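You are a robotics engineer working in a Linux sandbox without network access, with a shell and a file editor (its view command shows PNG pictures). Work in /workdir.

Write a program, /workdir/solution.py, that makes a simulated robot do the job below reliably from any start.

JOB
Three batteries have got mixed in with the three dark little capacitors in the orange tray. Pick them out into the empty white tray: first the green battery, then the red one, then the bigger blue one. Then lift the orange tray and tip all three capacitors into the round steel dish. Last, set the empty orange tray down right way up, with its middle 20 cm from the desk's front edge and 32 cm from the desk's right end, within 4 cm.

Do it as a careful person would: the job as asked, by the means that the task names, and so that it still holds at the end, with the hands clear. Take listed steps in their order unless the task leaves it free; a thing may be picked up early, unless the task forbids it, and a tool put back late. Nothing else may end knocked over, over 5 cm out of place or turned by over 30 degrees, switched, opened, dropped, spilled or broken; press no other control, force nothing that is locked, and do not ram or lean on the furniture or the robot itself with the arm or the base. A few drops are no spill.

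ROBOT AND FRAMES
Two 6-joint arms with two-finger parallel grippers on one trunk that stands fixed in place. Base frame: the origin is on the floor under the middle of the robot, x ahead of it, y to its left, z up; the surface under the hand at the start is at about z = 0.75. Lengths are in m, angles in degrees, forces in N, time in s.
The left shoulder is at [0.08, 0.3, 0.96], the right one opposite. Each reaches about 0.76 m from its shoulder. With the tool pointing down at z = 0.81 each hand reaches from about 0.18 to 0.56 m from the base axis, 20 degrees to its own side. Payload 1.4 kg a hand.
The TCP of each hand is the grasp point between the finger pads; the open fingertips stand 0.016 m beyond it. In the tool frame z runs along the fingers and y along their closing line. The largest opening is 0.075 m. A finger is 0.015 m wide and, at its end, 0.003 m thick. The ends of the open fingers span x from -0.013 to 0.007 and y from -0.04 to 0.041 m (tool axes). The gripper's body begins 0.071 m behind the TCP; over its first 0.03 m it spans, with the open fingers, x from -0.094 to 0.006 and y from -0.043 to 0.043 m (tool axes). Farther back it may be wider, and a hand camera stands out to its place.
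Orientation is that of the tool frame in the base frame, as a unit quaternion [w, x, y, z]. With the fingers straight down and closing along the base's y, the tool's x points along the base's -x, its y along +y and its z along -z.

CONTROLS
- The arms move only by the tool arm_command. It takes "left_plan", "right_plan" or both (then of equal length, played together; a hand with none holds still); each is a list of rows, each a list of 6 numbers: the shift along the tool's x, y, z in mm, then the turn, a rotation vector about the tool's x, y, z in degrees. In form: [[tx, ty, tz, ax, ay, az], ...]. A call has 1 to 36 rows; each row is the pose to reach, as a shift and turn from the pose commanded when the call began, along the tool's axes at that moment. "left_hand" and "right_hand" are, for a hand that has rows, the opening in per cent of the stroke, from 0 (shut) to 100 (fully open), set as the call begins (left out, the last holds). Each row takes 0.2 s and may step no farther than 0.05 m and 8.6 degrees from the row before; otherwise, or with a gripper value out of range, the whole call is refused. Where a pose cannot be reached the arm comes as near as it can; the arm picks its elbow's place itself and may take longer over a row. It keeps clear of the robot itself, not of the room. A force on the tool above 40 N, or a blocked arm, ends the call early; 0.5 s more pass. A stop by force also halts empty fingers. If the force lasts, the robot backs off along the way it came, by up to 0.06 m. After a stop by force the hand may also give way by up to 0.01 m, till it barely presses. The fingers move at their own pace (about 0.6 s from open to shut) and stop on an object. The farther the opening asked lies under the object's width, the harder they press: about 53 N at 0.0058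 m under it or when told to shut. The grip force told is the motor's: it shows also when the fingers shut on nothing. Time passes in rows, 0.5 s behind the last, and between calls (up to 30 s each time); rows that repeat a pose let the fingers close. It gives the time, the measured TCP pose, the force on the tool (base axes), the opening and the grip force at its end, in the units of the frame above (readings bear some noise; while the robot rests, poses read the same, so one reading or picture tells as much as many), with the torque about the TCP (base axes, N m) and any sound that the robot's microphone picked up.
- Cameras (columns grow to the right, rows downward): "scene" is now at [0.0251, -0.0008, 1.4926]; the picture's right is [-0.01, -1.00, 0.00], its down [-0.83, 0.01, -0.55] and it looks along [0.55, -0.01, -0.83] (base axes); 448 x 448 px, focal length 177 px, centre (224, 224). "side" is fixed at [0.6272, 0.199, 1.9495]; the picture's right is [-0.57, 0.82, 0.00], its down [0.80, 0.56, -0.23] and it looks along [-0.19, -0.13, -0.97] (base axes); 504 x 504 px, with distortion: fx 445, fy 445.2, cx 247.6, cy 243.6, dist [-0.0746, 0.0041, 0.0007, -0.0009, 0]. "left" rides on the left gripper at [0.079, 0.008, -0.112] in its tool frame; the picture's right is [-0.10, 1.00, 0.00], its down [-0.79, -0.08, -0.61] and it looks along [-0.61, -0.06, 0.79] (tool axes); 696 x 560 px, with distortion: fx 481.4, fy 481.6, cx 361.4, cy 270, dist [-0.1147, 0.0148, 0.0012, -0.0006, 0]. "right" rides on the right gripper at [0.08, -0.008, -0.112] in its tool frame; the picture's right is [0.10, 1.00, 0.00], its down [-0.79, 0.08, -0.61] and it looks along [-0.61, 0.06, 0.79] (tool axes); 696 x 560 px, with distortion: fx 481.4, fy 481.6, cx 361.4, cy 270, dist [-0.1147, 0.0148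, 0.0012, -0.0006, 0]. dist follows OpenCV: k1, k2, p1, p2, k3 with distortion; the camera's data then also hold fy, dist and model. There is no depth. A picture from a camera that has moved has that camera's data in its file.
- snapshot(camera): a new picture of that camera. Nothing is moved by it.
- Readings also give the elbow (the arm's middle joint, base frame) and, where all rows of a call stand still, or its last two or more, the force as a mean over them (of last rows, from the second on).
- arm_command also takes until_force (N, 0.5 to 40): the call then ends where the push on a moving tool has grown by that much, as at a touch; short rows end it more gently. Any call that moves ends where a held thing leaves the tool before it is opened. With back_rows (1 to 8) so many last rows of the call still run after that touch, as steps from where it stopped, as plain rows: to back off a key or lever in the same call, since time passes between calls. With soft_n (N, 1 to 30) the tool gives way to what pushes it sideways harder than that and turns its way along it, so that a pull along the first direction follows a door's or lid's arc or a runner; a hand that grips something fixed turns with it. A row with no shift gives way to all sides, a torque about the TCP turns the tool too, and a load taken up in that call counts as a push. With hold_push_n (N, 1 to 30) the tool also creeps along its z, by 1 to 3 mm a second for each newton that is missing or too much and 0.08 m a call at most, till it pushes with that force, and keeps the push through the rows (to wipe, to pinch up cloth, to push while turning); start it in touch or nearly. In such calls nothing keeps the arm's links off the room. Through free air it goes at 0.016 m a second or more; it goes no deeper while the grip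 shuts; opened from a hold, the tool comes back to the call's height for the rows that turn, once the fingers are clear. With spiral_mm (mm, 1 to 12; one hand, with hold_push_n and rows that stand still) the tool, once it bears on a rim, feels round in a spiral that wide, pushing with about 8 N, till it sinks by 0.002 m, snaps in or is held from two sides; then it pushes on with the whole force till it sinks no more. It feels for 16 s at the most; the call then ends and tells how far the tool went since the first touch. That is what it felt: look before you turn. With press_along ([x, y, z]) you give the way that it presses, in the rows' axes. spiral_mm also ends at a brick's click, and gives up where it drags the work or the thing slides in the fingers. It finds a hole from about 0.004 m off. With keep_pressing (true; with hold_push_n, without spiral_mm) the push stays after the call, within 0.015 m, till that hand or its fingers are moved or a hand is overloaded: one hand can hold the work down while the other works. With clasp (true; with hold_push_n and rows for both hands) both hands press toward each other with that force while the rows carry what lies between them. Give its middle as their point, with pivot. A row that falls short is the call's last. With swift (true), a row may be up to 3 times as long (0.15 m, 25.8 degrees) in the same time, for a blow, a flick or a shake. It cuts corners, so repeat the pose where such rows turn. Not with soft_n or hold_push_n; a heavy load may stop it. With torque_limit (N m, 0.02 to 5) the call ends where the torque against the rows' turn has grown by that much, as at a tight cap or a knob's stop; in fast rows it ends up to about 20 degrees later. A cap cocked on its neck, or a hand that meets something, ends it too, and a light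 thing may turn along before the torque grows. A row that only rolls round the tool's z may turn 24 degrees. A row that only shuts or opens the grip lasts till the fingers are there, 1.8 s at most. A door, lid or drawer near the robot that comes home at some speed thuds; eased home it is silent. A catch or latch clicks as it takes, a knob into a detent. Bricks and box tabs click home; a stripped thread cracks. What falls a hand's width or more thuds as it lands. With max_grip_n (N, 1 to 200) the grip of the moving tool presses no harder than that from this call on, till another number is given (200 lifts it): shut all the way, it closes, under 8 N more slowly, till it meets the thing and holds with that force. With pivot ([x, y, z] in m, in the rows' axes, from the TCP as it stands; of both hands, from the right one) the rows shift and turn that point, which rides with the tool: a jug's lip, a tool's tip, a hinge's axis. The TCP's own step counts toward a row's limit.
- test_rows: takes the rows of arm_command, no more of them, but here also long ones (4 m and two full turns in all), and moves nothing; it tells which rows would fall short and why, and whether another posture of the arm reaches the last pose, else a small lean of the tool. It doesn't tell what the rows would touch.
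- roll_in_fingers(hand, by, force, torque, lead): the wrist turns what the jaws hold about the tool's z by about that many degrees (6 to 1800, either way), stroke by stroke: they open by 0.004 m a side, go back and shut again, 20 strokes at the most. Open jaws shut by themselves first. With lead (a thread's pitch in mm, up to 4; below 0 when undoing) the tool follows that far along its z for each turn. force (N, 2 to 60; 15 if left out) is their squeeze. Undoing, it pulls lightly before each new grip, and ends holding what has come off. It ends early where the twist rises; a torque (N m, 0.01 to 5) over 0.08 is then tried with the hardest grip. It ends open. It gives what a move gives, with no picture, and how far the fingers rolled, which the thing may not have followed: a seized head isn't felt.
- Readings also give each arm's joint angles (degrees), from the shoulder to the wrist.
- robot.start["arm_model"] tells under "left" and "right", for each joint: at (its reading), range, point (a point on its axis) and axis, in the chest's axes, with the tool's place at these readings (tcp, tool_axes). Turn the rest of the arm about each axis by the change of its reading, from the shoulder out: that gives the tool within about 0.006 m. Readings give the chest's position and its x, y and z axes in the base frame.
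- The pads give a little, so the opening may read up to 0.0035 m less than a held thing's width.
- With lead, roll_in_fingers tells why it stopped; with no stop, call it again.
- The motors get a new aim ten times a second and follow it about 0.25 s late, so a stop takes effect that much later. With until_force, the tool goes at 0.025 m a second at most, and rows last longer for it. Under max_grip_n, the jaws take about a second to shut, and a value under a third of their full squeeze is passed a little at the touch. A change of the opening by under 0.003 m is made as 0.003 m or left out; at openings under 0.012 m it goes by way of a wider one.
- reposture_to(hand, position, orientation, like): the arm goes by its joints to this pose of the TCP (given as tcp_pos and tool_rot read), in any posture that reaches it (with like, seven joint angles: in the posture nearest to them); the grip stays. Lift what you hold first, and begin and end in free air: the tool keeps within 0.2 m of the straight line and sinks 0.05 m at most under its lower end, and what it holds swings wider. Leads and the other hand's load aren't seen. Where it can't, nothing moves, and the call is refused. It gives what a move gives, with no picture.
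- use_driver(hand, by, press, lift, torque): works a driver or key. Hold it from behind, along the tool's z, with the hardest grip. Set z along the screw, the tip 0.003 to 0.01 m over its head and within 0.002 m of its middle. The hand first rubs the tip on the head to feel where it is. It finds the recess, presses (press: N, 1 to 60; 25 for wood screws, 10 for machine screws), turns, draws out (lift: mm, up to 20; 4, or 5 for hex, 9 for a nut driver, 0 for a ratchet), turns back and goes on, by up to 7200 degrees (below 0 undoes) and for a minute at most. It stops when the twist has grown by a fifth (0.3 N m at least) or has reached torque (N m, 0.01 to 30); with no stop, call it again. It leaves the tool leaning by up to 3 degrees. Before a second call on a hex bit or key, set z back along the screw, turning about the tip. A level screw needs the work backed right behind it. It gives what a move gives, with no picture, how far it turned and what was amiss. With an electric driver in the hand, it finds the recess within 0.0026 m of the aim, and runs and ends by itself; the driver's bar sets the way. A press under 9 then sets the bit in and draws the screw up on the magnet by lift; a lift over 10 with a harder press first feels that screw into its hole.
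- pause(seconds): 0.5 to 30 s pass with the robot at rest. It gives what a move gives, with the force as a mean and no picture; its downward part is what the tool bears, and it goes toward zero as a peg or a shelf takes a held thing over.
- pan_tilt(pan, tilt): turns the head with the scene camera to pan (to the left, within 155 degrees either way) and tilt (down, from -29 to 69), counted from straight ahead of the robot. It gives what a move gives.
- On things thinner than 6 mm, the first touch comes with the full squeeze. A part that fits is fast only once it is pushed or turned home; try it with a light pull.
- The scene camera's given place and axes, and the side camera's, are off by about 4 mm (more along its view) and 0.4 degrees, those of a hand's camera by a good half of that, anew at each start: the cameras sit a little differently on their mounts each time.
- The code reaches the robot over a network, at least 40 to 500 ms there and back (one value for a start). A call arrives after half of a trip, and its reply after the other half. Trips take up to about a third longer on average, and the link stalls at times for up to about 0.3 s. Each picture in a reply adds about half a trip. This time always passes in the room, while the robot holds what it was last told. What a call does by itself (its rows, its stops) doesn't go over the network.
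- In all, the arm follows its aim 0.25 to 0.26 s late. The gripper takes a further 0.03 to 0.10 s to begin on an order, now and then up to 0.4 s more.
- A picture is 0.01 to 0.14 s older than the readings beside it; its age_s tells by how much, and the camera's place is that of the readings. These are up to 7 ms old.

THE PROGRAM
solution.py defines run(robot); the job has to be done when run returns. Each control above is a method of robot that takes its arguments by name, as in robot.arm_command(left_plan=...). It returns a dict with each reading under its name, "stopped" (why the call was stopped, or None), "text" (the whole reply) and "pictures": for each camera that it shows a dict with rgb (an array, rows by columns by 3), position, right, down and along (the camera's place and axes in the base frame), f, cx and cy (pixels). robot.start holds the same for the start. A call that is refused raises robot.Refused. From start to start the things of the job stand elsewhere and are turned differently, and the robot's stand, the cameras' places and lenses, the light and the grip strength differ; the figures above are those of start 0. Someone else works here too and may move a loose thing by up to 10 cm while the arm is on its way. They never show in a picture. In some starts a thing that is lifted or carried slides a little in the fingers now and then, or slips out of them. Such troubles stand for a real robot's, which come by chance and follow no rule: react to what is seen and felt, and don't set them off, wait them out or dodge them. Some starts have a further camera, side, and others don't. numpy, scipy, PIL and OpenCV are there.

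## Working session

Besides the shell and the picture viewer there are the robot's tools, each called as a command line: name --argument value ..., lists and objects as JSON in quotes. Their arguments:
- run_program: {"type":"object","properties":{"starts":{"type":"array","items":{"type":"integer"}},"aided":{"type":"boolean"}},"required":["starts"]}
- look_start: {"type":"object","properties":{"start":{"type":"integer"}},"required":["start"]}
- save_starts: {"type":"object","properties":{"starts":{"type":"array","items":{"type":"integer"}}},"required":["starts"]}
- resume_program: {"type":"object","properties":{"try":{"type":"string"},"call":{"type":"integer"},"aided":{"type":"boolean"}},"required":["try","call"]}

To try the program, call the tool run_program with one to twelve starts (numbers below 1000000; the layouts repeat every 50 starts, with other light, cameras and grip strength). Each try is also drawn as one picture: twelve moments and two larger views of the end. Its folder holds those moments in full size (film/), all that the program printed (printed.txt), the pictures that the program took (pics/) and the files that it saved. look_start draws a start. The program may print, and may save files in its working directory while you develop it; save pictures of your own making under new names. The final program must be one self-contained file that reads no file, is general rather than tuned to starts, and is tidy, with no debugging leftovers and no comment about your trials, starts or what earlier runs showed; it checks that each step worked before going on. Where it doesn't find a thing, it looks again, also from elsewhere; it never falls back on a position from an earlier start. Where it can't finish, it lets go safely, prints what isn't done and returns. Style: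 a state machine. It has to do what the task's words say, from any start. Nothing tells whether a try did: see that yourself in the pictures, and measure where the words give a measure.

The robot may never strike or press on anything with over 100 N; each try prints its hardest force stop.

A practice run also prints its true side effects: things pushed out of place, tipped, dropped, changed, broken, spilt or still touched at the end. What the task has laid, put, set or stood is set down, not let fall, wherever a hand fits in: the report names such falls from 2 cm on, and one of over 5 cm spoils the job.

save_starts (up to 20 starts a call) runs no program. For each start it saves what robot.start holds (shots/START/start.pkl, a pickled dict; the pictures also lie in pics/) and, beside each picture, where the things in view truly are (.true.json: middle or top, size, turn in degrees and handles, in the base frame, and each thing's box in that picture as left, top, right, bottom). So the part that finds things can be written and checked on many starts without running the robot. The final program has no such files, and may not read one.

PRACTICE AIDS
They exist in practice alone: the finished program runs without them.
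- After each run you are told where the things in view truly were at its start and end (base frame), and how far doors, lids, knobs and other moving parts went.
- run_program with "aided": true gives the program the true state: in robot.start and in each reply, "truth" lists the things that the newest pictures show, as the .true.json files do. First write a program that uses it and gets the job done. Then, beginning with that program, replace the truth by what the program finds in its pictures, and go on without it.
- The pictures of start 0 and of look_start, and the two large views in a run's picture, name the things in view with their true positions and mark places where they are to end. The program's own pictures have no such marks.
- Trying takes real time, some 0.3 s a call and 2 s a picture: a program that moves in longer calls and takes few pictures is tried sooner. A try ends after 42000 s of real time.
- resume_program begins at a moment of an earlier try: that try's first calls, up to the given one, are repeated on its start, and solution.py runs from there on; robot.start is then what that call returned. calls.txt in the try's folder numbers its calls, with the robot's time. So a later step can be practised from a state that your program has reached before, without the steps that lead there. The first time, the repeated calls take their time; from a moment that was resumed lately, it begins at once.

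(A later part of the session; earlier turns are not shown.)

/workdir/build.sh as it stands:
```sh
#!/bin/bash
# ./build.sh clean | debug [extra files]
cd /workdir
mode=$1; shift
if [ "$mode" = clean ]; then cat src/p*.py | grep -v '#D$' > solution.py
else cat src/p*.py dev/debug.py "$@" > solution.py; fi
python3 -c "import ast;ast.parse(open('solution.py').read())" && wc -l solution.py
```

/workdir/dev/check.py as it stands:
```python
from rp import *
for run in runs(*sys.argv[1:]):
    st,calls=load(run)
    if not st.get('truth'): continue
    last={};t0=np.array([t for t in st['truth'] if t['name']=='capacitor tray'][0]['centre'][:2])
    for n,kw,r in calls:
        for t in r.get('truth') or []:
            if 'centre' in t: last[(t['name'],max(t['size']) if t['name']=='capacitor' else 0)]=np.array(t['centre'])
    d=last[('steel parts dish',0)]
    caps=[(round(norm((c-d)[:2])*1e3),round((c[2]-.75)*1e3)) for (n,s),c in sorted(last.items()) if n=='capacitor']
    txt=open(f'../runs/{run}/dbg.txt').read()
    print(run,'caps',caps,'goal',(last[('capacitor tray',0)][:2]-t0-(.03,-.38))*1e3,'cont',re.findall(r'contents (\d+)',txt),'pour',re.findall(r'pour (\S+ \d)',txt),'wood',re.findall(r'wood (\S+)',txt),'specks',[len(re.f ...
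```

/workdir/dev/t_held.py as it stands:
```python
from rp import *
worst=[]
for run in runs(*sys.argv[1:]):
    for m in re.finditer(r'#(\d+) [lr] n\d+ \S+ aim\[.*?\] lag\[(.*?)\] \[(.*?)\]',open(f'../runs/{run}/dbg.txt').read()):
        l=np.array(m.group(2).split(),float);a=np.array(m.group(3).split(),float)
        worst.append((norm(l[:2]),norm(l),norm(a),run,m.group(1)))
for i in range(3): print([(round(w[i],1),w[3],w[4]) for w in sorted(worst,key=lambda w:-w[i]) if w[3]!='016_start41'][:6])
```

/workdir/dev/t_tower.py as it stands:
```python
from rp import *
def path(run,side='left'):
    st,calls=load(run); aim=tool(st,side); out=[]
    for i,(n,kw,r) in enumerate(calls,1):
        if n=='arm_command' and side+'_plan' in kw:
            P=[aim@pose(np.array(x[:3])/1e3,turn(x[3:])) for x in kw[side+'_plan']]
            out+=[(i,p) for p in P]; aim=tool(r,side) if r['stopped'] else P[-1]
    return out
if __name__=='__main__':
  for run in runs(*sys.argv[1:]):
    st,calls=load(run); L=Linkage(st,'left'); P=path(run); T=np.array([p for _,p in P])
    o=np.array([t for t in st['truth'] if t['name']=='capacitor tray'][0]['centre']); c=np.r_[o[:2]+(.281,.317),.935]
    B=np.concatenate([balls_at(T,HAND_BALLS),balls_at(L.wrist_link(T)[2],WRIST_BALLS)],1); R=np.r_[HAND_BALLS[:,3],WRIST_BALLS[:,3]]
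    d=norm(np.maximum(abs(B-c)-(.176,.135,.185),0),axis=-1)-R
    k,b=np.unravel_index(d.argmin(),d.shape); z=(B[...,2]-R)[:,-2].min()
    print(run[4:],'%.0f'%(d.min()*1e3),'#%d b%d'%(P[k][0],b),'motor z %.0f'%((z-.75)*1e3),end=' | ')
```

```bash
cd /workdir; cat src/p5* src/p6*
```

```text
# ---------------------------------------------------------------- planning with a small part

FINGER_REACH, FINGER_THICKNESS = 0.015, 0.004  # of the piece of a finger that is low enough to meet things
RELEASE = 0.012  # the fingers open by this much to let go


def plan_pinch(part, frame, obstacles):
    """Where the fingers have most room beside a lying part: the point between them, their opening, what is spare."""
    local = apply(inv(frame), obstacles)
    choices = []
    for along in np.array((0, 0.15, -0.15, 0.3, -0.3)) * part.length:
        beside = local[abs(local[:, 0] - along) < FINGER_REACH, 1]
        gaps = np.array([np.min(side * beside[side * beside > 0], initial=1.0) for side in (1, -1)]) - part.diameter / 2
        spare = np.clip((gaps - FINGER_THICKNESS) / 2, -0.002, 0.008)
        choices.append((spare.min() - 0.15 * abs(along), along, *spare))
    _, along, left, right = max(choices)
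    return (along, (left - right) / 2, 0), part.diameter + left + right, min(left, right)


def slot_choices(room, part, hold, obstacles):
    """Tool poses that lay the held part in its tray, and their costs: free room counts most, then a tidy row."""
    fingers = rectangle(FINGER_REACH, (part.diameter + RELEASE) / 2 + FINGER_THICKNESS) + (hold[0, 3], 0, 0)
    footprint = np.vstack([part.outline, fingers])
    choices = np.array(list(itertools.product(np.arange(-3, 4) * 0.01, np.arange(-4, 5) * 0.011, range(-90, 91, 15))))
    middle = room.places[part.home][:3, 3] + (0, 0, TRAY_FLOOR)
    slots = np.array([pose(middle + (x, y, 0), turn((0, 0, yaw))) for x, y, yaw in choices])
    free = cKDTree(obstacles[:, :2]).query(balls_at(slots, footprint)[..., :2])[0].min(-1)
    in_row = (-0.01, {GREEN: 0.033, BLUE: -0.033}.get(part, 0.0))
    costs = norm(choices[:, :2] - in_row, axis=1) * 8 + abs(choices[:, 2]) / 150 - np.minimum(free, 0.008) * 250
    return slots @ hold, costs


# ---------------------------------------------------------------- planning with the tray

TRAY_BALLS = np.array([(x, y, z, 0.0) for z in (0, ORANGE.height)
                       for x in np.linspace(-1, 1, 5) * ORANGE.half_x for y in np.linspace(-1, 1, 7) * ORANGE.half_y
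                       if abs(x) == ORANGE.half_x or abs(y) == ORANGE.half_y])
POUR_ANGLES = np.array((80, 90, 100, 108, 115, 120, 125))
SURE_ANGLES = 5  # so many of them have to be reached
POUR_YAWS = np.arange(0, 360, 7.5)


def wall_grips(leans, offsets):
    """Poses in the tray's frame in which the fingers pinch one of its walls, clear of the corners."""
    grips = []
    for lean, offset, yaw, side in itertools.product(leans, offsets, (0, 90, 180, 270), (1, -1)):
        along, across = (ORANGE.half_x, ORANGE.half_y)[::1 if yaw % 180 == 0 else -1]
        if offset + 0.018 + 0.016 * np.tan(np.radians(32 - lean)) < along and -offset + 0.028 < along:
            point = heading(yaw) * offset + heading(yaw + 90) * side * (across - TRAY_WALL / 2)
            grips.append(grip_pose((*point[:2], TRAY_FLOOR), yaw, lean))
    return np.array(grips)


def tray_load(hold):
    """Balls in the tool frame that cover the held tray."""
    return np.c_[apply(inv(hold), TRAY_BALLS[:, :3]), TRAY_BALLS[:, 3]]


def ease_to_take(linkage, room, tools):
    """How comfortable it is to be at tool poses with open fingers, and to go straight up from them."""
    fingers = 0.8 + room_for(room, tools, TIP_BALLS, desk=False) / 0.012
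    return np.min([ease(linkage, room, tools), fingers, linkage.margin(shifted(tools, z=0.05)) / 12], axis=0)


def tipped_trays(dish, corner, slant):
    """Tray poses by angle and yaw that pour over a corner, slant degrees away from over the short wall."""
    lip = np.array((corner[0] * (ORANGE.half_x - 0.005), corner[1] * (ORANGE.half_y - 0.005), ORANGE.height))
    way = np.array((corner[0] * np.sin(np.radians(slant)), corner[1] * np.cos(np.radians(slant)), 0))
    upright = turn((0, 0, -bearing(way)))
    aside = np.clip((upright @ lip)[1], -0.008, 0.008)
    trays = []
    for angle in POUR_ANGLES:
        rotation = turn((0, angle, 0)) @ upright
        place = (-0.008, aside, DISH.height + np.interp(angle, (80, 100), (0.025, 0.010)))
        trays.append(pose(place - rotation @ lip, rotation))
    return np.array([on_desk(*dish[:2], yaw) for yaw in POUR_YAWS])[None] @ np.array(trays)[:, None]


def easiest_tipping(linkage, room, hold, trays):
    """The easiest way through the tipped trays: the comfort and the tray's pose at each angle."""
    tools = trays @ hold
    comfort = np.minimum(ease(linkage, room, tools), room_for(room, trays, TRAY_BALLS, ignore=(DISH,)) / 0.015)
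    cost = np.exp(-3 * np.clip(comfort, -3, 1.5))
    cost[SURE_ANGLES:] = np.minimum(cost[SURE_ANGLES:], 0.8) / 4
    joints = linkage.joints(tools)
    swerve = abs(wrap(POUR_YAWS[:, None] - POUR_YAWS))
    links = [cost[row][:, None] + (abs(joints[row][:, None] - joints[row - 1]).max(-1) / 50) ** 4
             + swerve * 0.003 + 1e6 * (swerve > 16) for row in range(1, len(cost))]
    columns = cheapest_chain(cost[0], links)[1]
    rows = np.arange(len(cost))
    return comfort[rows, columns], trays[rows, columns]


def plan_pour(linkage, room, hold):
    """How well the tray can be tipped into the dish when held so, and the tool's poses for it."""
    best = (-1.0, [])
    corners = sorted(itertools.product((1, -1), (1, -1)), key=lambda corner: -corner[0] * hold[0, 3])
    for slant, corner in itertools.product((20, 70), corners):
        trays = tipped_trays(room.places[DISH][:2, 3], corner, slant)
        if linkage.margin(trays[:SURE_ANGLES] @ hold).max(1).min() < 2:
            continue
        comfort, trays = easiest_tipping(linkage, room, hold, trays)
        reached = np.cumprod(comfort > 0.15).sum()
        worth = min(comfort[:SURE_ANGLES].min(), 0.8) * (1 if slant == 20 else 0.5)
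        if worth > best[0] and reached >= SURE_ANGLES:
            best = (worth, list(trays[:reached] @ hold))
        if worth > 0.5:
            break
    return best


def spot_comfort(room, spots):
    """How well the tray can stand at level poses."""
    rims = balls_at(spots, TRAY_BALLS[:len(TRAY_BALLS) // 2])
    from_edge = apply(inv(room.desk), rims)[..., 0].min(-1)
    return np.minimum(room.clearance(rims, desk=False).min(-1), from_edge) / 0.02


def plan_put_away(linkage, room, hold):
    """How well the tray, held so, can be put at its goal, and its pose there."""
    nudges = [(0, 0)] + [heading(yaw)[:2] * reach for reach in (0.008, 0.015, 0.022) for yaw in range(0, 360, 45)]
    choices = np.array([(*nudge, yaw) for nudge in nudges for yaw in range(0, 360, 15)])
    spots = np.array([room.goal @ pose((x, y, 0), turn((0, 0, yaw))) for x, y, yaw in choices])
    comfort = np.minimum(ease_to_take(linkage, room, spots @ hold), spot_comfort(room, spots))
    worth = np.minimum(comfort, 1) - norm(choices[:, :2], axis=1) * 20 - abs(wrap(choices[:, 2], 180)) / 300
    worth[comfort < 0.2] = -1
    return worth.max(), spots[worth.argmax()]


def free_spots(linkage, room, hold):
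    """Level poses at which the tray, held so, can be set down, and the comfort of each."""
    spots = np.array([room.desk @ pose((depth, along, 0)) for depth in np.arange(0.07, 0.27, 0.02)
                      for along in np.arange(0.2, 1.0, 0.02)])
    spots = spots[room.clearance(spots[:, :3, 3], desk=False) > ORANGE.half_x + 0.01]
    spots = (spots[:, None] @ np.array([pose(rotation=turn((0, 0, yaw))) for yaw in range(0, 360, 15)])).reshape(-1, 4, 4)
    spots = spots[linkage.margin(spots @ hold) > 3]
    comfort = np.minimum(ease_to_take(linkage, room, spots @ hold), spot_comfort(room, spots))
    return spots[comfort > 0.2], comfort[comfort > 0.2]


@dataclass
class Purpose:
    """What the tray is taken for: the grips to choose from, what judges them, and the worth that is good enough."""
    grips: np.ndarray
    plan: object
    enough: float

    def best_grip(self, linkage, room, contents):
        """The worth of the first good grip on the standing tray, or else of the best, and that grip."""
        tools, around = room.places[ORANGE] @ self.grips, room.without(ORANGE)
        comforts = ease_to_take(linkage, around, tools)
        if len(contents):
            crowded = cKDTree(contents[:, :2]).query(tools[:, :2, 3] + 0.012 * tools[:, :2, 2])[0] < 0.02
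            comforts[crowded] = np.minimum(comforts[crowded], 0.2)
        best = (-1.0, None)
        for grip, comfort in zip(self.grips, comforts):
            if comfort > max(best[0], 0.15):
                worth = min(comfort, self.plan(linkage, around, grip)[0])
                if worth > best[0]:
                    best = (worth, grip)
                if worth > self.enough:
                    break
        return best

    def stopover(self, giver, takers, room, hold):
        """Where an arm can set the tray down so that it can be taken again for this purpose."""
        spots, comfort = free_spots(giver, room, hold)
        if not len(spots):
            raise Trouble("there is no room to set the tray down")
        onward = np.full(len(spots), -1.0)
        for taker, grip in itertools.product(takers, self.grips):
            tools = spots @ grip
            near = taker.margin(tools) > 3
            if near.any():
                worth = np.minimum(ease_to_take(taker, room, tools[near]), 2 * self.plan(taker, room, grip)[0] + 0.3)
                onward[near] = np.maximum(onward[near], worth)
        worth = np.minimum(np.minimum(comfort, onward), 1.8) + 0.05 * np.minimum(comfort, 2)
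        return spots[(worth - 0.2 * norm(spots[:, :2, 3] - room.goal[:2, 3], axis=1)).argmax()]


POURING = Purpose(wall_grips((-30, -20, 40), (0.015, 0.0, -0.025)), plan_pour, 0.6)
PUTTING_AWAY = Purpose(wall_grips((20, 35, 0, -20), (0.0, -0.025, 0.025)), plan_put_away, 0.95)
SHIFTING = Purpose(PUTTING_AWAY.grips, lambda *_: (1.0, None), 0.95)


# ---------------------------------------------------------------- driving an arm

class Arm:
    """Moves one arm. aim is the pose last commanded; the soft joints leave the tool a little off it."""
    STROKE, MOST_ROWS = 0.075, 36

    def __init__(self, robot, side):
        self.robot, self.side, self.reply = robot, side, robot.start
        self.linkage = Linkage(robot.start, side)
        self.aim = self.tool
        self.errors = np.zeros(3)  # the hand's tilt and height errors in the last good sighting
        self.contrast, self.mount = 0.15, np.zeros(3)
        self.calibrate(robot.start["pictures"][side])
        outward = 1 if side == "left" else -1
        self.rest = hand_pose((0.22, 0.46 * outward, 0.94), 40 * outward, 0)

    @property
    def tool(self):
        w, x, y, z = self.reply[self.side + "_tool_rot"]
        return pose(self.reply[self.side + "_tcp_pos"], Rotation.from_quat((x, y, z, w)).as_matrix())

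    @property
    def opening(self):
        return self.reply[self.side + "_grip_width"]

    @property
    def lag(self):
        """How far the tool is above its aim."""
        return self.tool[2, 3] - self.aim[2, 3]

    @property
    def drift(self):
        return drift_about(self.tool[:3, 3], *self.errors)

    def calibrate(self, picture):
        """Keeps the camera's mounting error from the picture that shows the open fingertips best."""
        if self.opening > 0.07:
            contrast, mount = find_mount(View(picture, self.tool, self.opening), self.opening)
            if contrast > self.contrast:
                self.contrast, self.mount = contrast, mount

    def look(self):
        picture = self.robot.snapshot(camera=self.side)["pictures"][self.side]
        self.calibrate(picture)
        return View(picture, self.tool, self.opening, self.mount)

    def command(self, poses, opening=None):
        """One call, with a pose to each row."""
        steps = [inv(self.aim) @ tool for tool in poses]
        order = {self.side + "_plan": [np.r_[1000 * step[:3, 3], turn_vector(step)].tolist() for step in steps]}
        if opening is not None:
            order[self.side + "_hand"] = float(np.clip(100 * opening / self.STROKE, 0, 100))
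        self.reply = self.robot.arm_command(**order)
        self.aim = poses[-1]
        dbg_move(self, len(poses))  #D
        if self.reply["stopped"]:
            self.aim = self.tool
            kind = Trouble if "left the tool" in self.reply["stopped"] else Bump
            raise kind(f"the {self.side} arm was {self.reply['stopped']}")

    def follow(self, poses, opening=None):
        """Goes through poses, and back the way it came if something holds it back."""
        for first in range(0, len(poses), self.MOST_ROWS):
            start, part = self.aim, poses[first:first + self.MOST_ROWS]
            self.command(part, opening)
            if norm((self.tool - self.aim)[:2, 3]) > 0.03 or not same_pose(self.aim, self.tool, 0.05, 15):
                self.command([*part[-2::-1], start])
                raise Bump(f"the {self.side} arm was held back")

    def move(self, *targets, step=0.03, sweep=6.5, opening=None):
        """Goes straight from target to target and comes to rest."""
        self.follow(paced([self.aim, *targets], step, sweep) + [targets[-1]], opening)

    def set_fingers(self, opening):
        self.follow([self.aim] * 4, opening)

    def rise(self, height):
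        self.move(self.linkage.raised(self.aim, height), step=0.015)

    def corrected(self, target, height):
        """The aim, at a height over a target, that puts the tool over it if the arm goes on trailing as it does."""
        aside = (target + self.aim - self.tool)[:2, 3]
        return pose((*aside, target[2, 3] + height), self.aim[:3, :3] @ self.tool[:3, :3].T @ target[:3, :3])

    def touch_down(self, target, tolerance=0.004, opening=None):
        """Comes straight down on a level pose, bears on it lightly and eases off. Tells how far above it is."""
        target = self.drift @ target
        self.move(shifted(target, z=max(self.aim[2, 3] - target[2, 3], 0.02)), shifted(target, z=0.015),
                  step=0.008, opening=opening)
        for _ in range(6):
            if norm((self.tool - target)[:2, 3]) < tolerance:
                break
            self.move(self.corrected(target, 0.015))
        trailing = np.clip(self.lag, 0.005, 0.009)
        aim = self.corrected(target, -trailing)
        for depth in (0.005, 0.010, 0.015):
            self.move(shifted(aim, z=-depth), step=0.006)
            if self.lag > trailing + 0.003:
                break
        height = self.tool[2, 3] - target[2, 3]
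        dbg("   miss", (self.tool - target)[:3, 3] * 1e3)  #D
        self.follow([shifted(self.aim, z=self.lag + 0.002)] * 2)
        return height

    def come_free(self):
        """Lifts the fingertips just off what they stand on, so that they do not drag it as they shut."""
        height = self.tool[2, 3] + 0.001
        while self.tool[2, 3] < height and self.lag > -0.02:
            self.follow([shifted(self.aim, z=0.002)] * 2)

    def travel(self, room, target, load=TIP_BALLS, wanted=0.045, **options):
        """Goes to a level pose clear of everything; load is balls that cover what is at the fingers."""
        rise = self.errors[2]
        route = plan_route(self.linkage, room, shifted(self.aim, z=-rise), target, np.vstack([HAND_BALLS, load]), wanted)
        if route is None:
            raise Trouble(f"the {self.side} arm finds no clear way")
        try:
            self.move(*shifted(route, z=rise), **options)
        except Bump:
            room.to_tower -= 0.015
            raise

    def park(self, room):
        if room is None:
            self.move(self.rest)
        elif not same_pose(self.aim, self.rest, 0.03, 5):
            self.travel(room, self.rest, step=0.04)

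    def easiest(self, room, tools, costs):
        """The most comfortable of some tool poses, each less its cost and the turn that it takes to get there."""
        tools = np.array(tools)
        comfort = ease(self.linkage, room, tools)
        if comfort.max() < 0.1:
            raise Trouble(f"the {self.side} arm cannot get there")
        turns = np.degrees(Rotation.from_matrix(self.aim[:3, :3].T @ tools[:, :3, :3]).magnitude())
        return tools[np.where(comfort < 0.1, -np.inf, np.minimum(comfort, 1) - costs - turns / 500).argmax()]

    def look_at(self, room, place, yaw=None, lean=15, distance=1.0, opening=STROKE):
        """Takes a picture with a place of the desk just beyond the fingers."""
        yaw = bearing(place - self.linkage.foot) / 2 if yaw is None else yaw
        choices = np.array(list(itertools.product(np.arange(-90, 91, 15), range(-30, 41, 10))))
        tools = [hand_pose(place, yaw + swerve, slope) @ pose(np.array((0.035 - slope / 3000, 0, -0.13)) * distance)
                 for swerve, slope in choices]
        costs = abs(choices[:, 0]) / 200 + abs(choices[:, 1] - lean) / 60
        self.travel(room, self.easiest(room, tools, costs), opening=opening)
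        return self.look()
```

```bash
cd /workdir; cat src/p7*; cat dev/debug.py; cat dev/rep.sh
```

```text
# ---------------------------------------------------------------- the job

class Job:
    """The state machine. Each state does one step, checks it and returns the next state, or raises Trouble."""
    HEAD_POSES = ((-20, 60), (20, 60), (0, 48), (0, 57))
    MOST_POURS, MOST_SEARCHES = 4, 7

    def __init__(self, robot):
        self.robot = robot
        self.left, self.right = Arm(robot, "left"), Arm(robot, "right")
        self.arm = self.left
        self.room = None
        self.specks = []                   # small things that the head camera saw on the desk
        self.lying = {}                    # where each part was last seen
        self.contents = np.empty((0, 3))   # points on what was last seen in the orange tray
        self.waiting = set(BATTERIES)      # the parts that are not known to be in their tray
        self.part = None                   # the one of them whose turn it is
        self.load = None                   # what the hand holds,
        self.hold = None                   # the tool's pose in the frame of that,
        self.taken_at = None               # and the tool's pose when it was taken
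        self.pours = self.searches = 0
        self.emptied = self.leftovers = self.desk_searched = self.put_away = False

    # ------------------------------------------------------------ looking

    def head_view(self):
        return View(self.robot.snapshot(camera="scene")["pictures"]["scene"])

    def sight(self, view, vessel):
        """Notes where a hand's picture shows a vessel. Tells whether it shows that surely."""
        arm, places = self.arm, self.room.places
        sighting = find_vessel(view, vessel, places[vessel], arm.errors)
        dbg_sight(self, vessel, sighting)  #D
        if sighting is None:
            return False
        half_turn = abs(wrap(yaw_of(sighting.level) - yaw_of(places[vessel]))) > 90
        places[vessel] = sighting.level @ pose(rotation=turn((0, 0, 180 * half_turn)))
        if sighting.doubt > 0.005:
            return False
        if sighting.score > 0.85:
            arm.errors = sighting.errors
        if vessel is ORANGE:
            self.contents = tray_contents(view, sighting)
        return True

    def inspect(self, vessel, yaw=None, lean=15):
        """Looks at a vessel with the hand's camera, again from elsewhere till it is seen well."""
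        for distance, slope in ((1.0, lean), (1.5, lean), (1.0, lean), (1.3, 15 - lean)):
            view = self.arm.look_at(self.room, self.room.places[vessel][:3, 3], yaw, slope, distance,
                                    None if self.load else Arm.STROKE)
            if self.sight(view, vessel):
                return view
        raise Trouble(f"the {vessel.name} is not found")

    def note_parts(self, view):
        """Notes where a hand's picture shows parts, and which of them are in their tray. Gives those it shows."""
        seen = []
        for part in {*BATTERIES, self.part} - {self.load}:
            frame = find_part(view, part, self.arm.drift, self.room, astray=part is self.part)
            if frame is not None:
                seen.append(part)
                self.lying[part] = frame
                at_home = self.room.holder_of(frame[:3, 3]) is part.home
                self.waiting = self.waiting - {part} if at_home else self.waiting | {part}
        dbg_parts(self, seen)  #D
        return seen

    def views_of(self, places, **options):
        """Hand pictures of those places of the desk that the hand can get near."""
        for place in places:
            try:
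                yield self.arm.look_at(self.room, place, **options)
            except Trouble as trouble:
                print("A place on the desk is passed over:", trouble)

    def views_for_battery(self):
        """Pictures of all the places where the battery may lie, the likeliest first."""
        yield self.inspect(ORANGE)
        if self.part in self.lying and self.room.holder_of(self.lying[self.part][:3, 3]) is None:
            yield from self.views_of([self.lying[self.part][:3, 3]])
        yield from self.views_of(self.specks)
        yield self.inspect(WHITE)
        for yaw in (-70, 50):
            yield from self.views_of([frame[:3, 3] for frame in self.room.places.values()],
                                     yaw=yaw, lean=-10, distance=1.4)

    def views_for_capacitor(self):
        """Pictures of the desk round the dish, and of the specks that the head camera sees on it now."""
        for view in self.views_of([self.room.places[DISH][:3, 3]], lean=-20, distance=1.3):
            self.sight(view, DISH)
            yield view
        self.survey()
        yield from self.views_of(self.specks)

    def obstacles(self):
        """Points that the fingers and the part whose turn it is have to keep off."""
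        contents = self.contents
        if self.load is None:
            own = abs(apply(inv(self.lying[self.part]), contents))
            contents = contents[(own[:, 0] > self.part.length / 2 + 0.01) | (own[:, 1] > self.part.diameter / 2 + 0.004)]
        others = [apply(frame, part.outline) for part, frame in self.lying.items() if part is not self.part]
        return np.vstack([self.room.walls(), contents, *others])

    # ------------------------------------------------------------ moving

    def use(self, arm):
        if arm is not self.arm:
            self.arm.park(self.room)
        self.arm = arm

    def hover(self, plan, look, height, **options):
        """Goes over a planned tool pose, looks and plans again until the pose stays as it is. Gives that pose."""
        target = plan()
        for _ in range(4):
            self.arm.travel(self.room, shifted(target, z=height), **options)
            seen = look(self.arm.look())
            before, target = target, plan()
            if seen and same_pose(before, target, 0.016, 20):
                return target
        raise Trouble("the place for the hand does not stay put")

    def let_go(self, target):
        """Sets the load down with the tool at a pose below it, opens and rises."""
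        self.arm.touch_down(target)
        self.load = None
        self.arm.set_fingers(self.arm.opening + RELEASE)
        self.arm.rise(0.05)

    def holds(self, thing):
        return 0.0006 < self.arm.opening < 0.005 if thing is ORANGE else thing.fits(self.arm.opening)

    def check_held_tray(self):
        """Measures how the tray sits in the fingers now."""
        hold = find_held_tray(self.arm.look(), self.hold)
        if hold is None:
            raise Trouble("the orange tray is not seen in the hand")
        self.hold = hold

    @property
    def purpose(self):
        return PUTTING_AWAY if self.emptied else POURING

    # ------------------------------------------------------------ states

    def survey(self):
        """With the arms out of the way, the head finds the desk, the trays and the dish."""
        dbg("SURVEY")  #D
        for arm in (self.left, self.right):
            arm.park(self.room)
        for head_pose in (None, *self.HEAD_POSES):
            if head_pose:
                self.robot.pan_tilt(pan=head_pose[0], tilt=head_pose[1])
            view = self.head_view()
            if self.room is None and (desk := find_desk(view)) is not None:
                self.room = Room(view, desk)
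            if self.room and self.room.update(view):
                break
        if self.room is None or len(self.room.places) < 3:
            self.room = self.room if self.taken_at is not None else None
            raise Trouble("the desk, the trays and the dish are not all found")
        self.specks = self.room.specks(view)[:6]
        dbg("room", self.room.goal[:2, 3] * 1e3, [p[:2, 3] * 1e3 for p in self.room.places.values()], "specks", np.array(self.specks) * 1e3)  #D
        return self.choose_step

    def choose_step(self):
        self.part = next((part for part in BATTERIES if part in self.waiting), None)
        if self.part:
            return self.locate_battery
        if self.pours and not self.desk_searched and self.searches < self.MOST_SEARCHES:
            return self.search_desk
        return self.check_goal if self.put_away and self.emptied else self.take_tray

    def locate_battery(self):
        dbg("LOCATE", self.part.name)  #D
        self.use(self.left)
        for view in self.views_for_battery():
            if self.part in self.note_parts(view):
                return self.pick_part if self.part in self.waiting else self.choose_step
        raise Trouble(f"the {self.part.name} is not found")

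    def pick_part(self):
        arm, room, part = self.arm, self.room, self.part
        dbg("PICK", part.name)  #D

        def pinch():
            return plan_pinch(part, self.lying[part], self.obstacles())

        def plan():
            choices, point = np.array(list(itertools.product((0, 180), range(0, 51, 5)))), pinch()[0]
            tools = np.array([self.lying[part] @ grip_pose(point, yaw, lean) for yaw, lean in choices])
            over_home = [grip_pose(room.places[part.home][:3, 3] + (0, 0, 0.045), 0, lean) for _, lean in choices]
            cramped = np.clip(1 - ease(arm.linkage, room, np.array(over_home)), 0, 1)
            return arm.easiest(room, tools, abs(choices[:, 1] - 20) / 60 + 0.6 * cramped)

        def look(view):
            holder = room.holder_of(self.lying[part][:3, 3])
            for vessel in (holder,) if holder else (ORANGE, WHITE):
                self.sight(view, vessel)
            if part not in self.note_parts(view):
                raise Trouble(f"the {part.name} is no longer there")
            return True

        grip = self.hover(plan, look, 0.03, wanted=0.02, opening=0.04)
        _, opening, spare = pinch()
        dbg("   pinch", np.array(pinch()[0]) * 1e3, round(opening * 1e3, 1), round(spare * 1e3, 1))  #D
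        height = arm.touch_down(grip, np.clip(spare / 2, 0.0008, 0.004), opening)
        if height < 0.005 and room.holder_of(grip[:3, 3]):
            arm.come_free()
        arm.set_fingers(0)
        if not self.holds(part):
            raise Trouble(f"the fingers missed the {part.name}")
        frame = self.lying.pop(part)
        frame = frame @ pose(rotation=turn((0, 0, 180 * (frame[:3, 1] @ grip[:3, 1] < 0))))
        self.load, self.hold, self.taken_at = part, inv(frame) @ grip, grip
        self.hold[1, 3] = 0.0
        arm.rise(0.048)
        if part in BATTERIES and not shows_in_hand(arm.look(), part, self.hold):
            self.let_go(grip)
            raise Trouble(f"the {part.name} is not seen in the hand")
        return self.place_part

    def place_part(self):
        arm, room, part = self.arm, self.room, self.part
        dbg("PLACE", part.name)  #D

        def plan():
            return arm.easiest(room, *slot_choices(room, part, self.hold, self.obstacles()))

        def look(view):
            seen = self.sight(view, part.home)
            self.note_parts(view if seen else self.inspect(part.home))
            return seen

        self.let_go(self.hover(plan, look, 0.042, wanted=0.022))
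        if part is CAPACITOR:
            self.waiting.remove(part)
            self.emptied = False
        elif part not in self.note_parts(arm.look()):
            self.note_parts(self.inspect(WHITE))
        return self.choose_step

    def choose_grip(self, arms):
        """An arm and its grip for what is to be done with the tray; failing that, for shifting the tray."""
        for purpose in (self.purpose, SHIFTING):
            best = (0.0, None, None)
            for arm in arms:
                worth, grip = purpose.best_grip(arm.linkage, self.room, self.contents)
                dbg("   grip", arm.side, round(worth, 2), grip is not None and (grip[:3, 3] * 1e3, grip[:3, 2] * 10))  #D
                if worth > best[0]:
                    best = (worth, arm, grip)
                if worth > 0.3:
                    break
            if best[1]:
                return best[1:]
        raise Trouble("no hand can take the orange tray")

    def take_tray(self):
        room = self.room
        dbg("TAKE TRAY")  #D
        self.use(self.choose_grip((self.right, self.left) if self.emptied else (self.left, self.right))[0])
        arm = self.arm
        if not self.emptied:
            self.inspect(DISH)
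        self.inspect(ORANGE)
        grip, place = self.choose_grip([arm])[1], room.places[ORANGE]

        def look(view):
            seen = self.sight(view, ORANGE)
            if not seen:
                self.inspect(ORANGE)
            if not same_pose(place, room.places[ORANGE], 0.015, 10):
                raise Trouble("the orange tray has been moved")
            return seen

        target = self.hover(lambda: room.places[ORANGE] @ grip, look, 0.035, opening=0.026)
        if arm.touch_down(target) > 0.008:
            raise Trouble("the fingers do not get over the wall of the orange tray")
        arm.come_free()
        arm.set_fingers(0)
        if not self.holds(ORANGE):
            raise Trouble("the fingers missed the wall of the orange tray")
        self.load, self.hold, self.taken_at, self.put_away = ORANGE, grip, target, False
        del room.places[ORANGE]
        arm.rise(0.05)
        self.check_held_tray()
        return self.set_tray_down if self.emptied else self.pour

    def pour(self):
        arm, room = self.arm, self.room
        dbg("POUR")  #D
        view = self.head_view()
        room.note(view, DISH, room.places[DISH])
        bare = room.desk_in_dish(view)
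        if bare > 0.2:
            raise Trouble("the steel dish is not where it was")
        worth, tools = plan_pour(arm.linkage, room, self.hold)
        dbg("   pour", round(worth, 2), len(tools))  #D
        if not tools:
            return self.set_tray_down
        arm.travel(room, tools[0], tray_load(self.hold), step=0.015, sweep=4)
        if room.desk_in_dish(self.head_view()) > bare + 0.05:
            arm.travel(room, arm.linkage.raised(self.taken_at, 0.1), tray_load(self.hold), step=0.015, sweep=4)
            return self.pour
        self.pours += 1
        self.desk_searched = False
        arm.move(*tools[1:], step=0.01, sweep=2)
        arm.move(*[tools[-3], tools[-1]] * 2)
        dbg_pour(self)  #D
        arm.move(*[arm.linkage.raised(tool, 0.015) for tool in tools[::-1]])
        self.emptied = True
        return self.set_tray_down

    def set_tray_down(self):
        """Sets the tray down at its goal if it is empty and the hand gets there, or else on the way."""
        arm, room = self.arm, self.room
        dbg("SET DOWN")  #D
        worth, spot = plan_put_away(arm.linkage, room, self.hold)
        at_goal = self.emptied and worth > -0.5
        if not at_goal:
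            spot = self.purpose.stopover(arm.linkage, (self.left.linkage, self.right.linkage), room, self.hold)
        dbg("   spot", at_goal, spot[:2, 3] * 1e3, round(yaw_of(spot)))  #D
        arm.travel(room, shifted(spot @ self.hold, z=0.035), tray_load(self.hold), step=0.02, sweep=6)
        self.check_held_tray()
        self.let_go(spot @ self.hold)
        room.places[ORANGE], self.put_away = spot, at_goal
        return self.check_tray

    def check_tray(self):
        """Looks down into the tray for capacitors."""
        dbg("CHECK TRAY")  #D
        self.inspect(ORANGE, bearing(self.arm.aim[:3, 1]) - 90, -20)
        area = len(np.unique((self.contents[:, :2] * 1000).round(), axis=0))
        dbg("   contents", area)  #D
        self.leftovers = area > 15
        if self.leftovers and self.pours < self.MOST_POURS:
            self.emptied = False
        return self.choose_step

    def search_desk(self):
        """Looks for capacitors that have missed the dish; they go back into the tray, to be tipped again."""
        dbg("SEARCH")  #D
        self.part, self.searches = CAPACITOR, self.searches + 1
        self.waiting.discard(CAPACITOR)
        for view in self.views_for_capacitor():
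            if CAPACITOR in self.note_parts(view):
                self.use(self.left if self.lying[CAPACITOR][1, 3] + self.room.places[ORANGE][1, 3] > 0 else self.right)
                return self.pick_part
        self.desk_searched = True
        return self.choose_step

    def check_goal(self):
        self.survey()
        miss = (self.room.from_head[ORANGE] - self.room.goal)[:2, 3]
        print("off goal", miss * 1e3)  #D
        self.put_away = norm(miss) < 0.032
        return None if self.put_away else self.choose_step

    def recover(self):
        """Goes on with what is still in the hand, or else clears the hand and looks round afresh."""
        dbg("RECOVER")  #D
        if self.load and self.holds(self.load):
            return self.set_tray_down if self.load is ORANGE else self.place_part
        self.load = None
        self.arm.set_fingers(self.arm.opening + RELEASE)
        self.arm.rise(0.05)
        return self.survey

    def give_up(self):
        """Puts back what is in the hand and clears the hand away."""
        if self.load and self.holds(self.load):
            load = tray_load(self.hold) if self.load is ORANGE else TIP_BALLS
            self.arm.travel(self.room, shifted(self.taken_at, z=0.035), load)
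            self.let_go(self.taken_at)
        else:
            self.recover()
        self.arm.park(self.room)

    def not_done(self):
        steps = [f"putting the {part.name} in the {part.home.name}" for part in (*BATTERIES, CAPACITOR)
                 if part in self.waiting]
        steps += ["tipping the capacitors into the dish"] * (self.leftovers or not self.emptied)
        return steps + ["setting the orange tray down at its place"] * (not self.put_away)


MOST_STEPS, MOST_TROUBLES = 120, 12


def run(robot):
    job = Job(robot)
    failures = (Trouble, robot.Refused, ValueError, cv2.error)
    state, troubles = job.survey, 0
    for _ in range(MOST_STEPS):
        try:
            state = state()
        except failures as trouble:
            print("Trouble:", trouble)
            dbg("TROUBLE", repr(trouble), "" if isinstance(trouble, Trouble) else __import__("traceback").format_exc())  #D
            state, troubles = job.recover, troubles + 1
        if state is None or troubles == MOST_TROUBLES:
            break
    if state is not None:
        try:
            job.give_up()
        except failures as trouble:
            print("Trouble while giving up:", trouble)
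    print("Not done: " + "; ".join(job.not_done()) if job.not_done() else "The job is done.")


import pickle, time
np.set_printoptions(precision=1, suppress=True, linewidth=200)
DBG = []
CALLS = []
def dbg(*a):
    DBG.append(' '.join(str(x) for x in a))
def dbg_move(arm, n):
    r, t = arm.reply, arm.tool
    dbg(f"  #{len(CALLS)} {arm.side[0]} n{n} t{r['clock']} aim{arm.aim[:3,3]*1e3} lag{(t[:3,3]-arm.aim[:3,3])*1e3} {turn_vector(t[:3,:3]@arm.aim[:3,:3].T)} w{arm.opening*1e3:.1f} F{np.array(r[arm.side+'_wrist_force'])} m{arm.linkage.margin(arm.aim):.0f}", r['stopped'] or '')
class Recorder:
    def __init__(s, robot):
        s.r = robot; s.start = robot.start; s.Refused = robot.Refused; s.truth = robot.start.get('truth')
    def __getattr__(s, name):
        def call(**kw):
            reply = getattr(s.r, name)(**kw)
            CALLS.append((name, kw, reply))
            if reply.get('truth'): s.truth = reply['truth']
            if name == 'snapshot': dbg(f"  #{len(CALLS)} snap", kw['camera'])
            return reply
        return call
def dbg_truth(robot, *names):
    for t in robot.truth or []:
        if t['name'] in names: dbg('    TRUE', t['name'], np.array(t['centre'])*1e3, t['yaw'], t['tilt'])
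def dbg_sight(job, vessel, g):
    name={ORANGE:'capacitor tray',WHITE:'battery tray',DISH:'steel parts dish'}[vessel]
    t=[(np.array(t['centre'])*1e3,t['yaw'],t['tilt']) for t in job.robot.truth or [] if t['name']==name]
    dbg("   sight", vessel.name, g and f"{g.level[:2,3]*1e3} yaw {yaw_of(g.level):.1f} s{g.score:.2f} d{g.doubt*1e3:.1f} e{g.errors*(1,1,1e3)}", 'TRUE', *(t[0] if t else ()))
def dbg_parts(job, seen):
    t=[f"{np.array(t['centre'])*1e3}{t['yaw']:.0f}" for t in job.robot.truth or [] if t['name'] in ('small battery','aa battery')]
    dbg("   parts", *[f"{p.name[0]}{job.lying[p][:2,3]*1e3}{yaw_of(job.lying[p]):.0f}" for p in seen], 'TRUE', *t)
def dbg_pour(job):
    if job.robot.truth:
        job.robot.snapshot(camera='scene'); dbg_truth(job.robot, 'capacitor tray', 'capacitor')
def dbg_save(robot):
    open('dbg.txt', 'w').write('\n'.join(DBG) + '\n')
    pickle.dump((robot.start, CALLS), open('log.pkl', 'wb'))
_run = run
def run(robot):
    robot = Recorder(robot)
    try:
        (globals().get('experiment') or _run)(robot)
    finally:
        dbg_save(robot)
#!/bin/bash
cd /workdir; dev/py check.py $1 | sed 's/ wood.*specks/ specks/' | cut -c5-140; dev/py t_tower.py $1 | sed 's/ b[0-9]* motor z [0-9]*//g'; echo; dev/py t_held.py $1 | head -1 | sed 's/np.float64//g'
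```

```bash
cd /workdir; for r in 021_start64 020_start43; do echo == $r; awk '/^POUR/{c++} c==1' runs/$r/dbg.txt | head -30 | cut -c1-200; done; ls runs/021_start64 runs/021_start64/film
```

```text
== 021_start64
POUR
  #86 snap scene
   dish wood 0.0
   pour 0.8 6
  #87 l n36 t154.5 aim[477.7 -42.6 905.3] lag[-1.2  3.1  2. ] [0.9 0.3 0.8] w2.3 F[0.7 0.5 1.5] m60 
  #88 l n1 t155.6 aim[477.7 -42.6 905.3] lag[-1.2  3.1  1.9] [0.9 0.4 0.7] w2.3 F[ 0.6 -0.5  2.2] m60 
  #89 snap scene
   dish wood 0.0
  #90 l n24 t161.9 aim[457.4  -0.1 874.7] lag[ 0.8 -1.5  1.8] [ 0.5 -0.1  0.3] w2.3 F[-0.5 -0.3  0.7] m11 
  #91 l n9 t164.6 aim[457.4  -0.1 874.7] lag[ 2.7 -1.2  3. ] [ 0.2 -0.2  0.1] w2.3 F[ 1.  -0.3  2. ] m11 
  #92 snap scene
    TRUE capacitor tray [425. -36. 877.] -109.0 117
    TRUE capacitor [406. -42. 769.] 79.0 180
    TRUE capacitor [387. 151. 754.] -23.0 180
    TRUE capacitor [455. -27. 770.] -99.0 45
  #93 l n9 t167.8 aim[477.7 -42.6 920.8] lag[0.1 1.7 1.9] [ 0.3 -0.5 -0. ] w2.3 F[ 4.8 -1.3  0.7] m58 
SET DOWN
   spot False [488.3 134.1] -15
  #94 l n24 t178.5 aim[443.  167.6 812.8] lag[-0.7  1.2 -2.5] [ 1.  -0.1 -0.3] w2.3 F[ 0.7 -0.3 -0.4] m37 
  #95 snap left
   held 1.0 [-0.4 -0.4  0.3] [ 0.   0.1 -0. ]
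  #96 l n4 t180.8 aim[444.3 166.7 793.3] lag[2.  1.  0.8] [ 1.1 -0.4 -0.3] w2.3 F[ 0.  -0.5  1.6] m44 
  #97 l n6 t182.9 aim[442.3 165.8 768.3] lag[2.1 0.3 7.2] [ 0.9 -0.6 -0.2] w2.3 F[-0.7 -1.2  4. ] m44 
  #98 l n2 t184.2 aim[442.3 165.8 763.3] lag[ 2.2  0.2 11.9] [ 0.8 -0.6 -0. ] w2.3 F[-2.1  0.   6.1] m44 
   miss [ 0.2 -0.7 -3.1]
  #99 l n2 t185.5 aim[442.3 165.8 777.2] lag[ 1.5  0.  -0.7] [ 0.8 -0.3 -0.1] w2.3 F[-0.5 -0.1  0.6] m44 
  #100 l n4 t187.4 aim[442.3 165.8 777.2] lag[ 0.8 -0.2  0.1] [ 0.8 -0.1 -0.2] w14.3 F[-3.1  0.7  1.1] m44 
  #101 l n5 t189.3 aim[442.3 165.8 827.2] lag[-2.6 -0.6 -8. ] [ 0.8  1.  -0.3] w14.3 F[-0.3  0.6 -2.8] m39 
CHECK TRAY
  #102 l n4 t191.1 aim[489.7 139.3 885.9] lag[0.  0.4 5.8] [-0.6 -0.6 -0.3] w75.0 F[-11.3   1.   -0.7] m18 
== 020_start43
POUR
  #86 snap scene
   dish wood 0.0
   pour 0.8 6
  #87 l n36 t121.5 aim[514.4 -42.3 919.5] lag[-0.6  8.1 -3.7] [1.2 1.  0.8] w2.3 F[-0.2  0.7  0.2] m47 
  #88 l n2 t122.5 aim[514.4 -42.3 904.5] lag[2.1 6.1 2.2] [0.7 0.2 0.8] w2.3 F[0.1 1.1 1. ] m49 
  #89 snap scene
   dish wood 0.0
  #90 l n26 t128.5 aim[500.4  -4.2 875. ] lag[ 1.7 -0.8  1.4] [ 0.1 -0.2  0.1] w2.3 F[-0.9  0.3  0.8] m20 
  #91 l n10 t131.1 aim[500.4  -4.2 875. ] lag[-0.4 -0.5 -1.3] [0.3 0.5 0.2] w2.3 F[-1.3  0.4  0.9] m20 
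  #92 snap scene
    TRUE capacitor tray [455. -34. 875.] -108.0 119
    TRUE capacitor [468. -24. 769.] -78.0 135
    TRUE capacitor [525. 152. 765.] 117.0 90
    TRUE capacitor [483. -29. 770.] -83.0 135
  #93 l n9 t133.6 aim[514.4 -42.3 919. ] lag[0.  2.9 3.4] [ 0.  -0.7 -0.3] w2.3 F[-1.1  2.1  0.3] m47 
SET DOWN
   spot False [392.1 149.3] 0
  #94 l n26 t144.6 aim[339.  168.1 810.8] lag[-1.4  2.3 -0.5] [ 1.1  0.2 -0.2] w2.3 F[ 1.7 -1.   0. ] m26 
  #95 snap left
   held 0.97 [0.5 0.3 0.3] [ 0.1 -0.1  0.1]
  #96 l n4 t146.2 aim[338.6 167.9 790.9] lag[-0.6  2.1 -2. ] [ 1.4  0.2 -0.2] w2.3 F[-0.8 -0.7  1.8] m26 
  #97 l n6 t148.0 aim[339.2 165.9 765.9] lag[ 2.1 -0.4 10.6] [-0.7 -0.2  0.2] w2.3 F[-2.7  0.1  8.5] m26 
   miss [ 2.7 -2.4  0.6]
  #98 l n2 t149.0 aim[339.2 165.9 778.5] lag[ 0.6  0.1 -1.3] [-0.5  0.2  0.1] w2.3 F[ 2.3 -0.6 -2.8] m26 
  #99 l n4 t150.6 aim[339.2 165.9 778.5] lag[-0.  -0.1 -1.4] [-0.5  0.4  0.1] w14.2 F[ 3.4  1.2 -3.4] m26 
  #100 l n5 t152.1 aim[339.2 165.9 828.5] lag[-2.2 -0.4 -2.1] [-0.4  0.6  0.1] w14.2 F[-0.5 -0.3 -1.9] m26 
CHECK TRAY
  #101 l n4 t153.6 aim[392.1 154.6 887. ] lag[-1.  -0.7 -3.2] [-0.4  0.2  0.2] w75.1 F[-1.3  0.6 -0.5] m19 
  #102 snap left
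runs/021_start64:
calls.txt
dbg.txt
film
film.png
log.pkl
pics
printed.txt
solution.py

runs/021_start64/film:
00_0s.png
01_17s.png
02_41s.png
03_76s.png
04_102s.png
05_133s.png
06_156s.png
07_189s.png
08_224s.png
09_285s.png
10_328s.png
11_374s.png
```

```bash
cd /workdir; cat dev/rp.py; ls dev; cat dev/check.py; cat dev/mkexp.py
```

```text
from lib import *
import builtins,os,re
builtins.dbg=lambda *a:None
_c={}
def load(run):
    if run not in _c:
        _c.clear(); _c[run]=pickle.load(open(f'/workdir/runs/{run}/log.pkl','rb'))
    return _c[run]
def views(run):
    """call number -> View"""
    st,calls=load(run);last=st;out={};mt={}
    for c in ('left','right'):
        try: mt[c]=find_mount(View(st['pictures'][c],tool(st,c),.075),st[c+'_grip_width'])[1]
        except Exception: mt[c]=np.zeros(3)
    for i,(name,kw,r) in enumerate(calls,1):
        if name=='snapshot':
            c=kw['camera'];p=r['pictures'][c]
            out[i]=(lambda p=p,c=c,last=last:View(p) if c in('scene','side') else View(p,tool(last,c),last[c+'_grip_width'],mt[c]))
        elif 'left_tcp_pos' in r: last=r
    return out
def truth_at(run,i):
    return load(run)[1][i-1][2].get('truth')
def runs(*pre): return [r for r in sorted(os.listdir('/workdir/runs')) if r[:3] in pre and os.path.exists(f'/workdir/runs/{r}/log.pkl')]
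a.txt
b.txt
base.py
cam.py
check.py
debug.py
ed.py
faults.py
fing.py
kin.py
lib.py
m1.png
m2.png
m3.png
mkexp.py
mont.py
pL.txt
pR.txt
pour_0.pkl
pour_25.pkl
pours.py
pours2.py
py
rep.sh
rp.py
shapefit.py
summ.py
t_balls.py
t_cal.py
t_dish.py
t_false.py
t_goal.py
t_head.py
t_head2.py
t_head3.py
t_held.py
t_moved.py
t_part.py
t_plan.py
t_pour.py
t_pour2.py
t_route.py
t_scene.py
t_tall.py
t_tall2.py
t_tips.py
t_tower.py
tv.py
x_bulk.py
x_pour.py
from rp import *
for run in runs(*sys.argv[1:]):
    st,calls=load(run)
    if not st.get('truth'): continue
    last={};t0=np.array([t for t in st['truth'] if t['name']=='capacitor tray'][0]['centre'][:2])
    for n,kw,r in calls:
        for t in r.get('truth') or []:
            if 'centre' in t: last[(t['name'],max(t['size']) if t['name']=='capacitor' else 0)]=np.array(t['centre'])
    d=last[('steel parts dish',0)]
    caps=[(round(norm((c-d)[:2])*1e3),round((c[2]-.75)*1e3)) for (n,s),c in sorted(last.items()) if n=='capacitor']
    txt=open(f'../runs/{run}/dbg.txt').read()
    print(run,'caps',caps,'goal',(last[('capacitor tray',0)][:2]-t0-(.03,-.38))*1e3,'cont',re.findall(r'contents (\d+)',txt),'pour',re.findall(r'pour (\S+ \d)',txt),'wood',re.findall(r'wood (\S+)',txt),'specks',[len(re.findall(r'\[ ?-?\d',x)) for x in re.findall(r'specks (.*)',txt)],'hand',min(re.findall(r'in hand (\S+)',txt),default=0))
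import sys,json,glob,subprocess
m={}
for a in sys.argv[1:]:
    s,mode=a.split(':')
    for f in glob.glob(f'/workdir/shots/{int(s)%50}/pics/*scene*.true.json'):
        d=json.load(open(f)); d=d['things'] if isinstance(d,dict) and 'things' in d else d
        m[tuple([t for t in d if t['name']=='steel parts dish'][0]['centre'][:2])]=mode
open('/tmp/extra.py','w').write(f'MODES={m!r}\n'+open('/workdir/dev/faults.py').read())
print(m); subprocess.run(['/workdir/build.sh','debug','/tmp/extra.py'])
```

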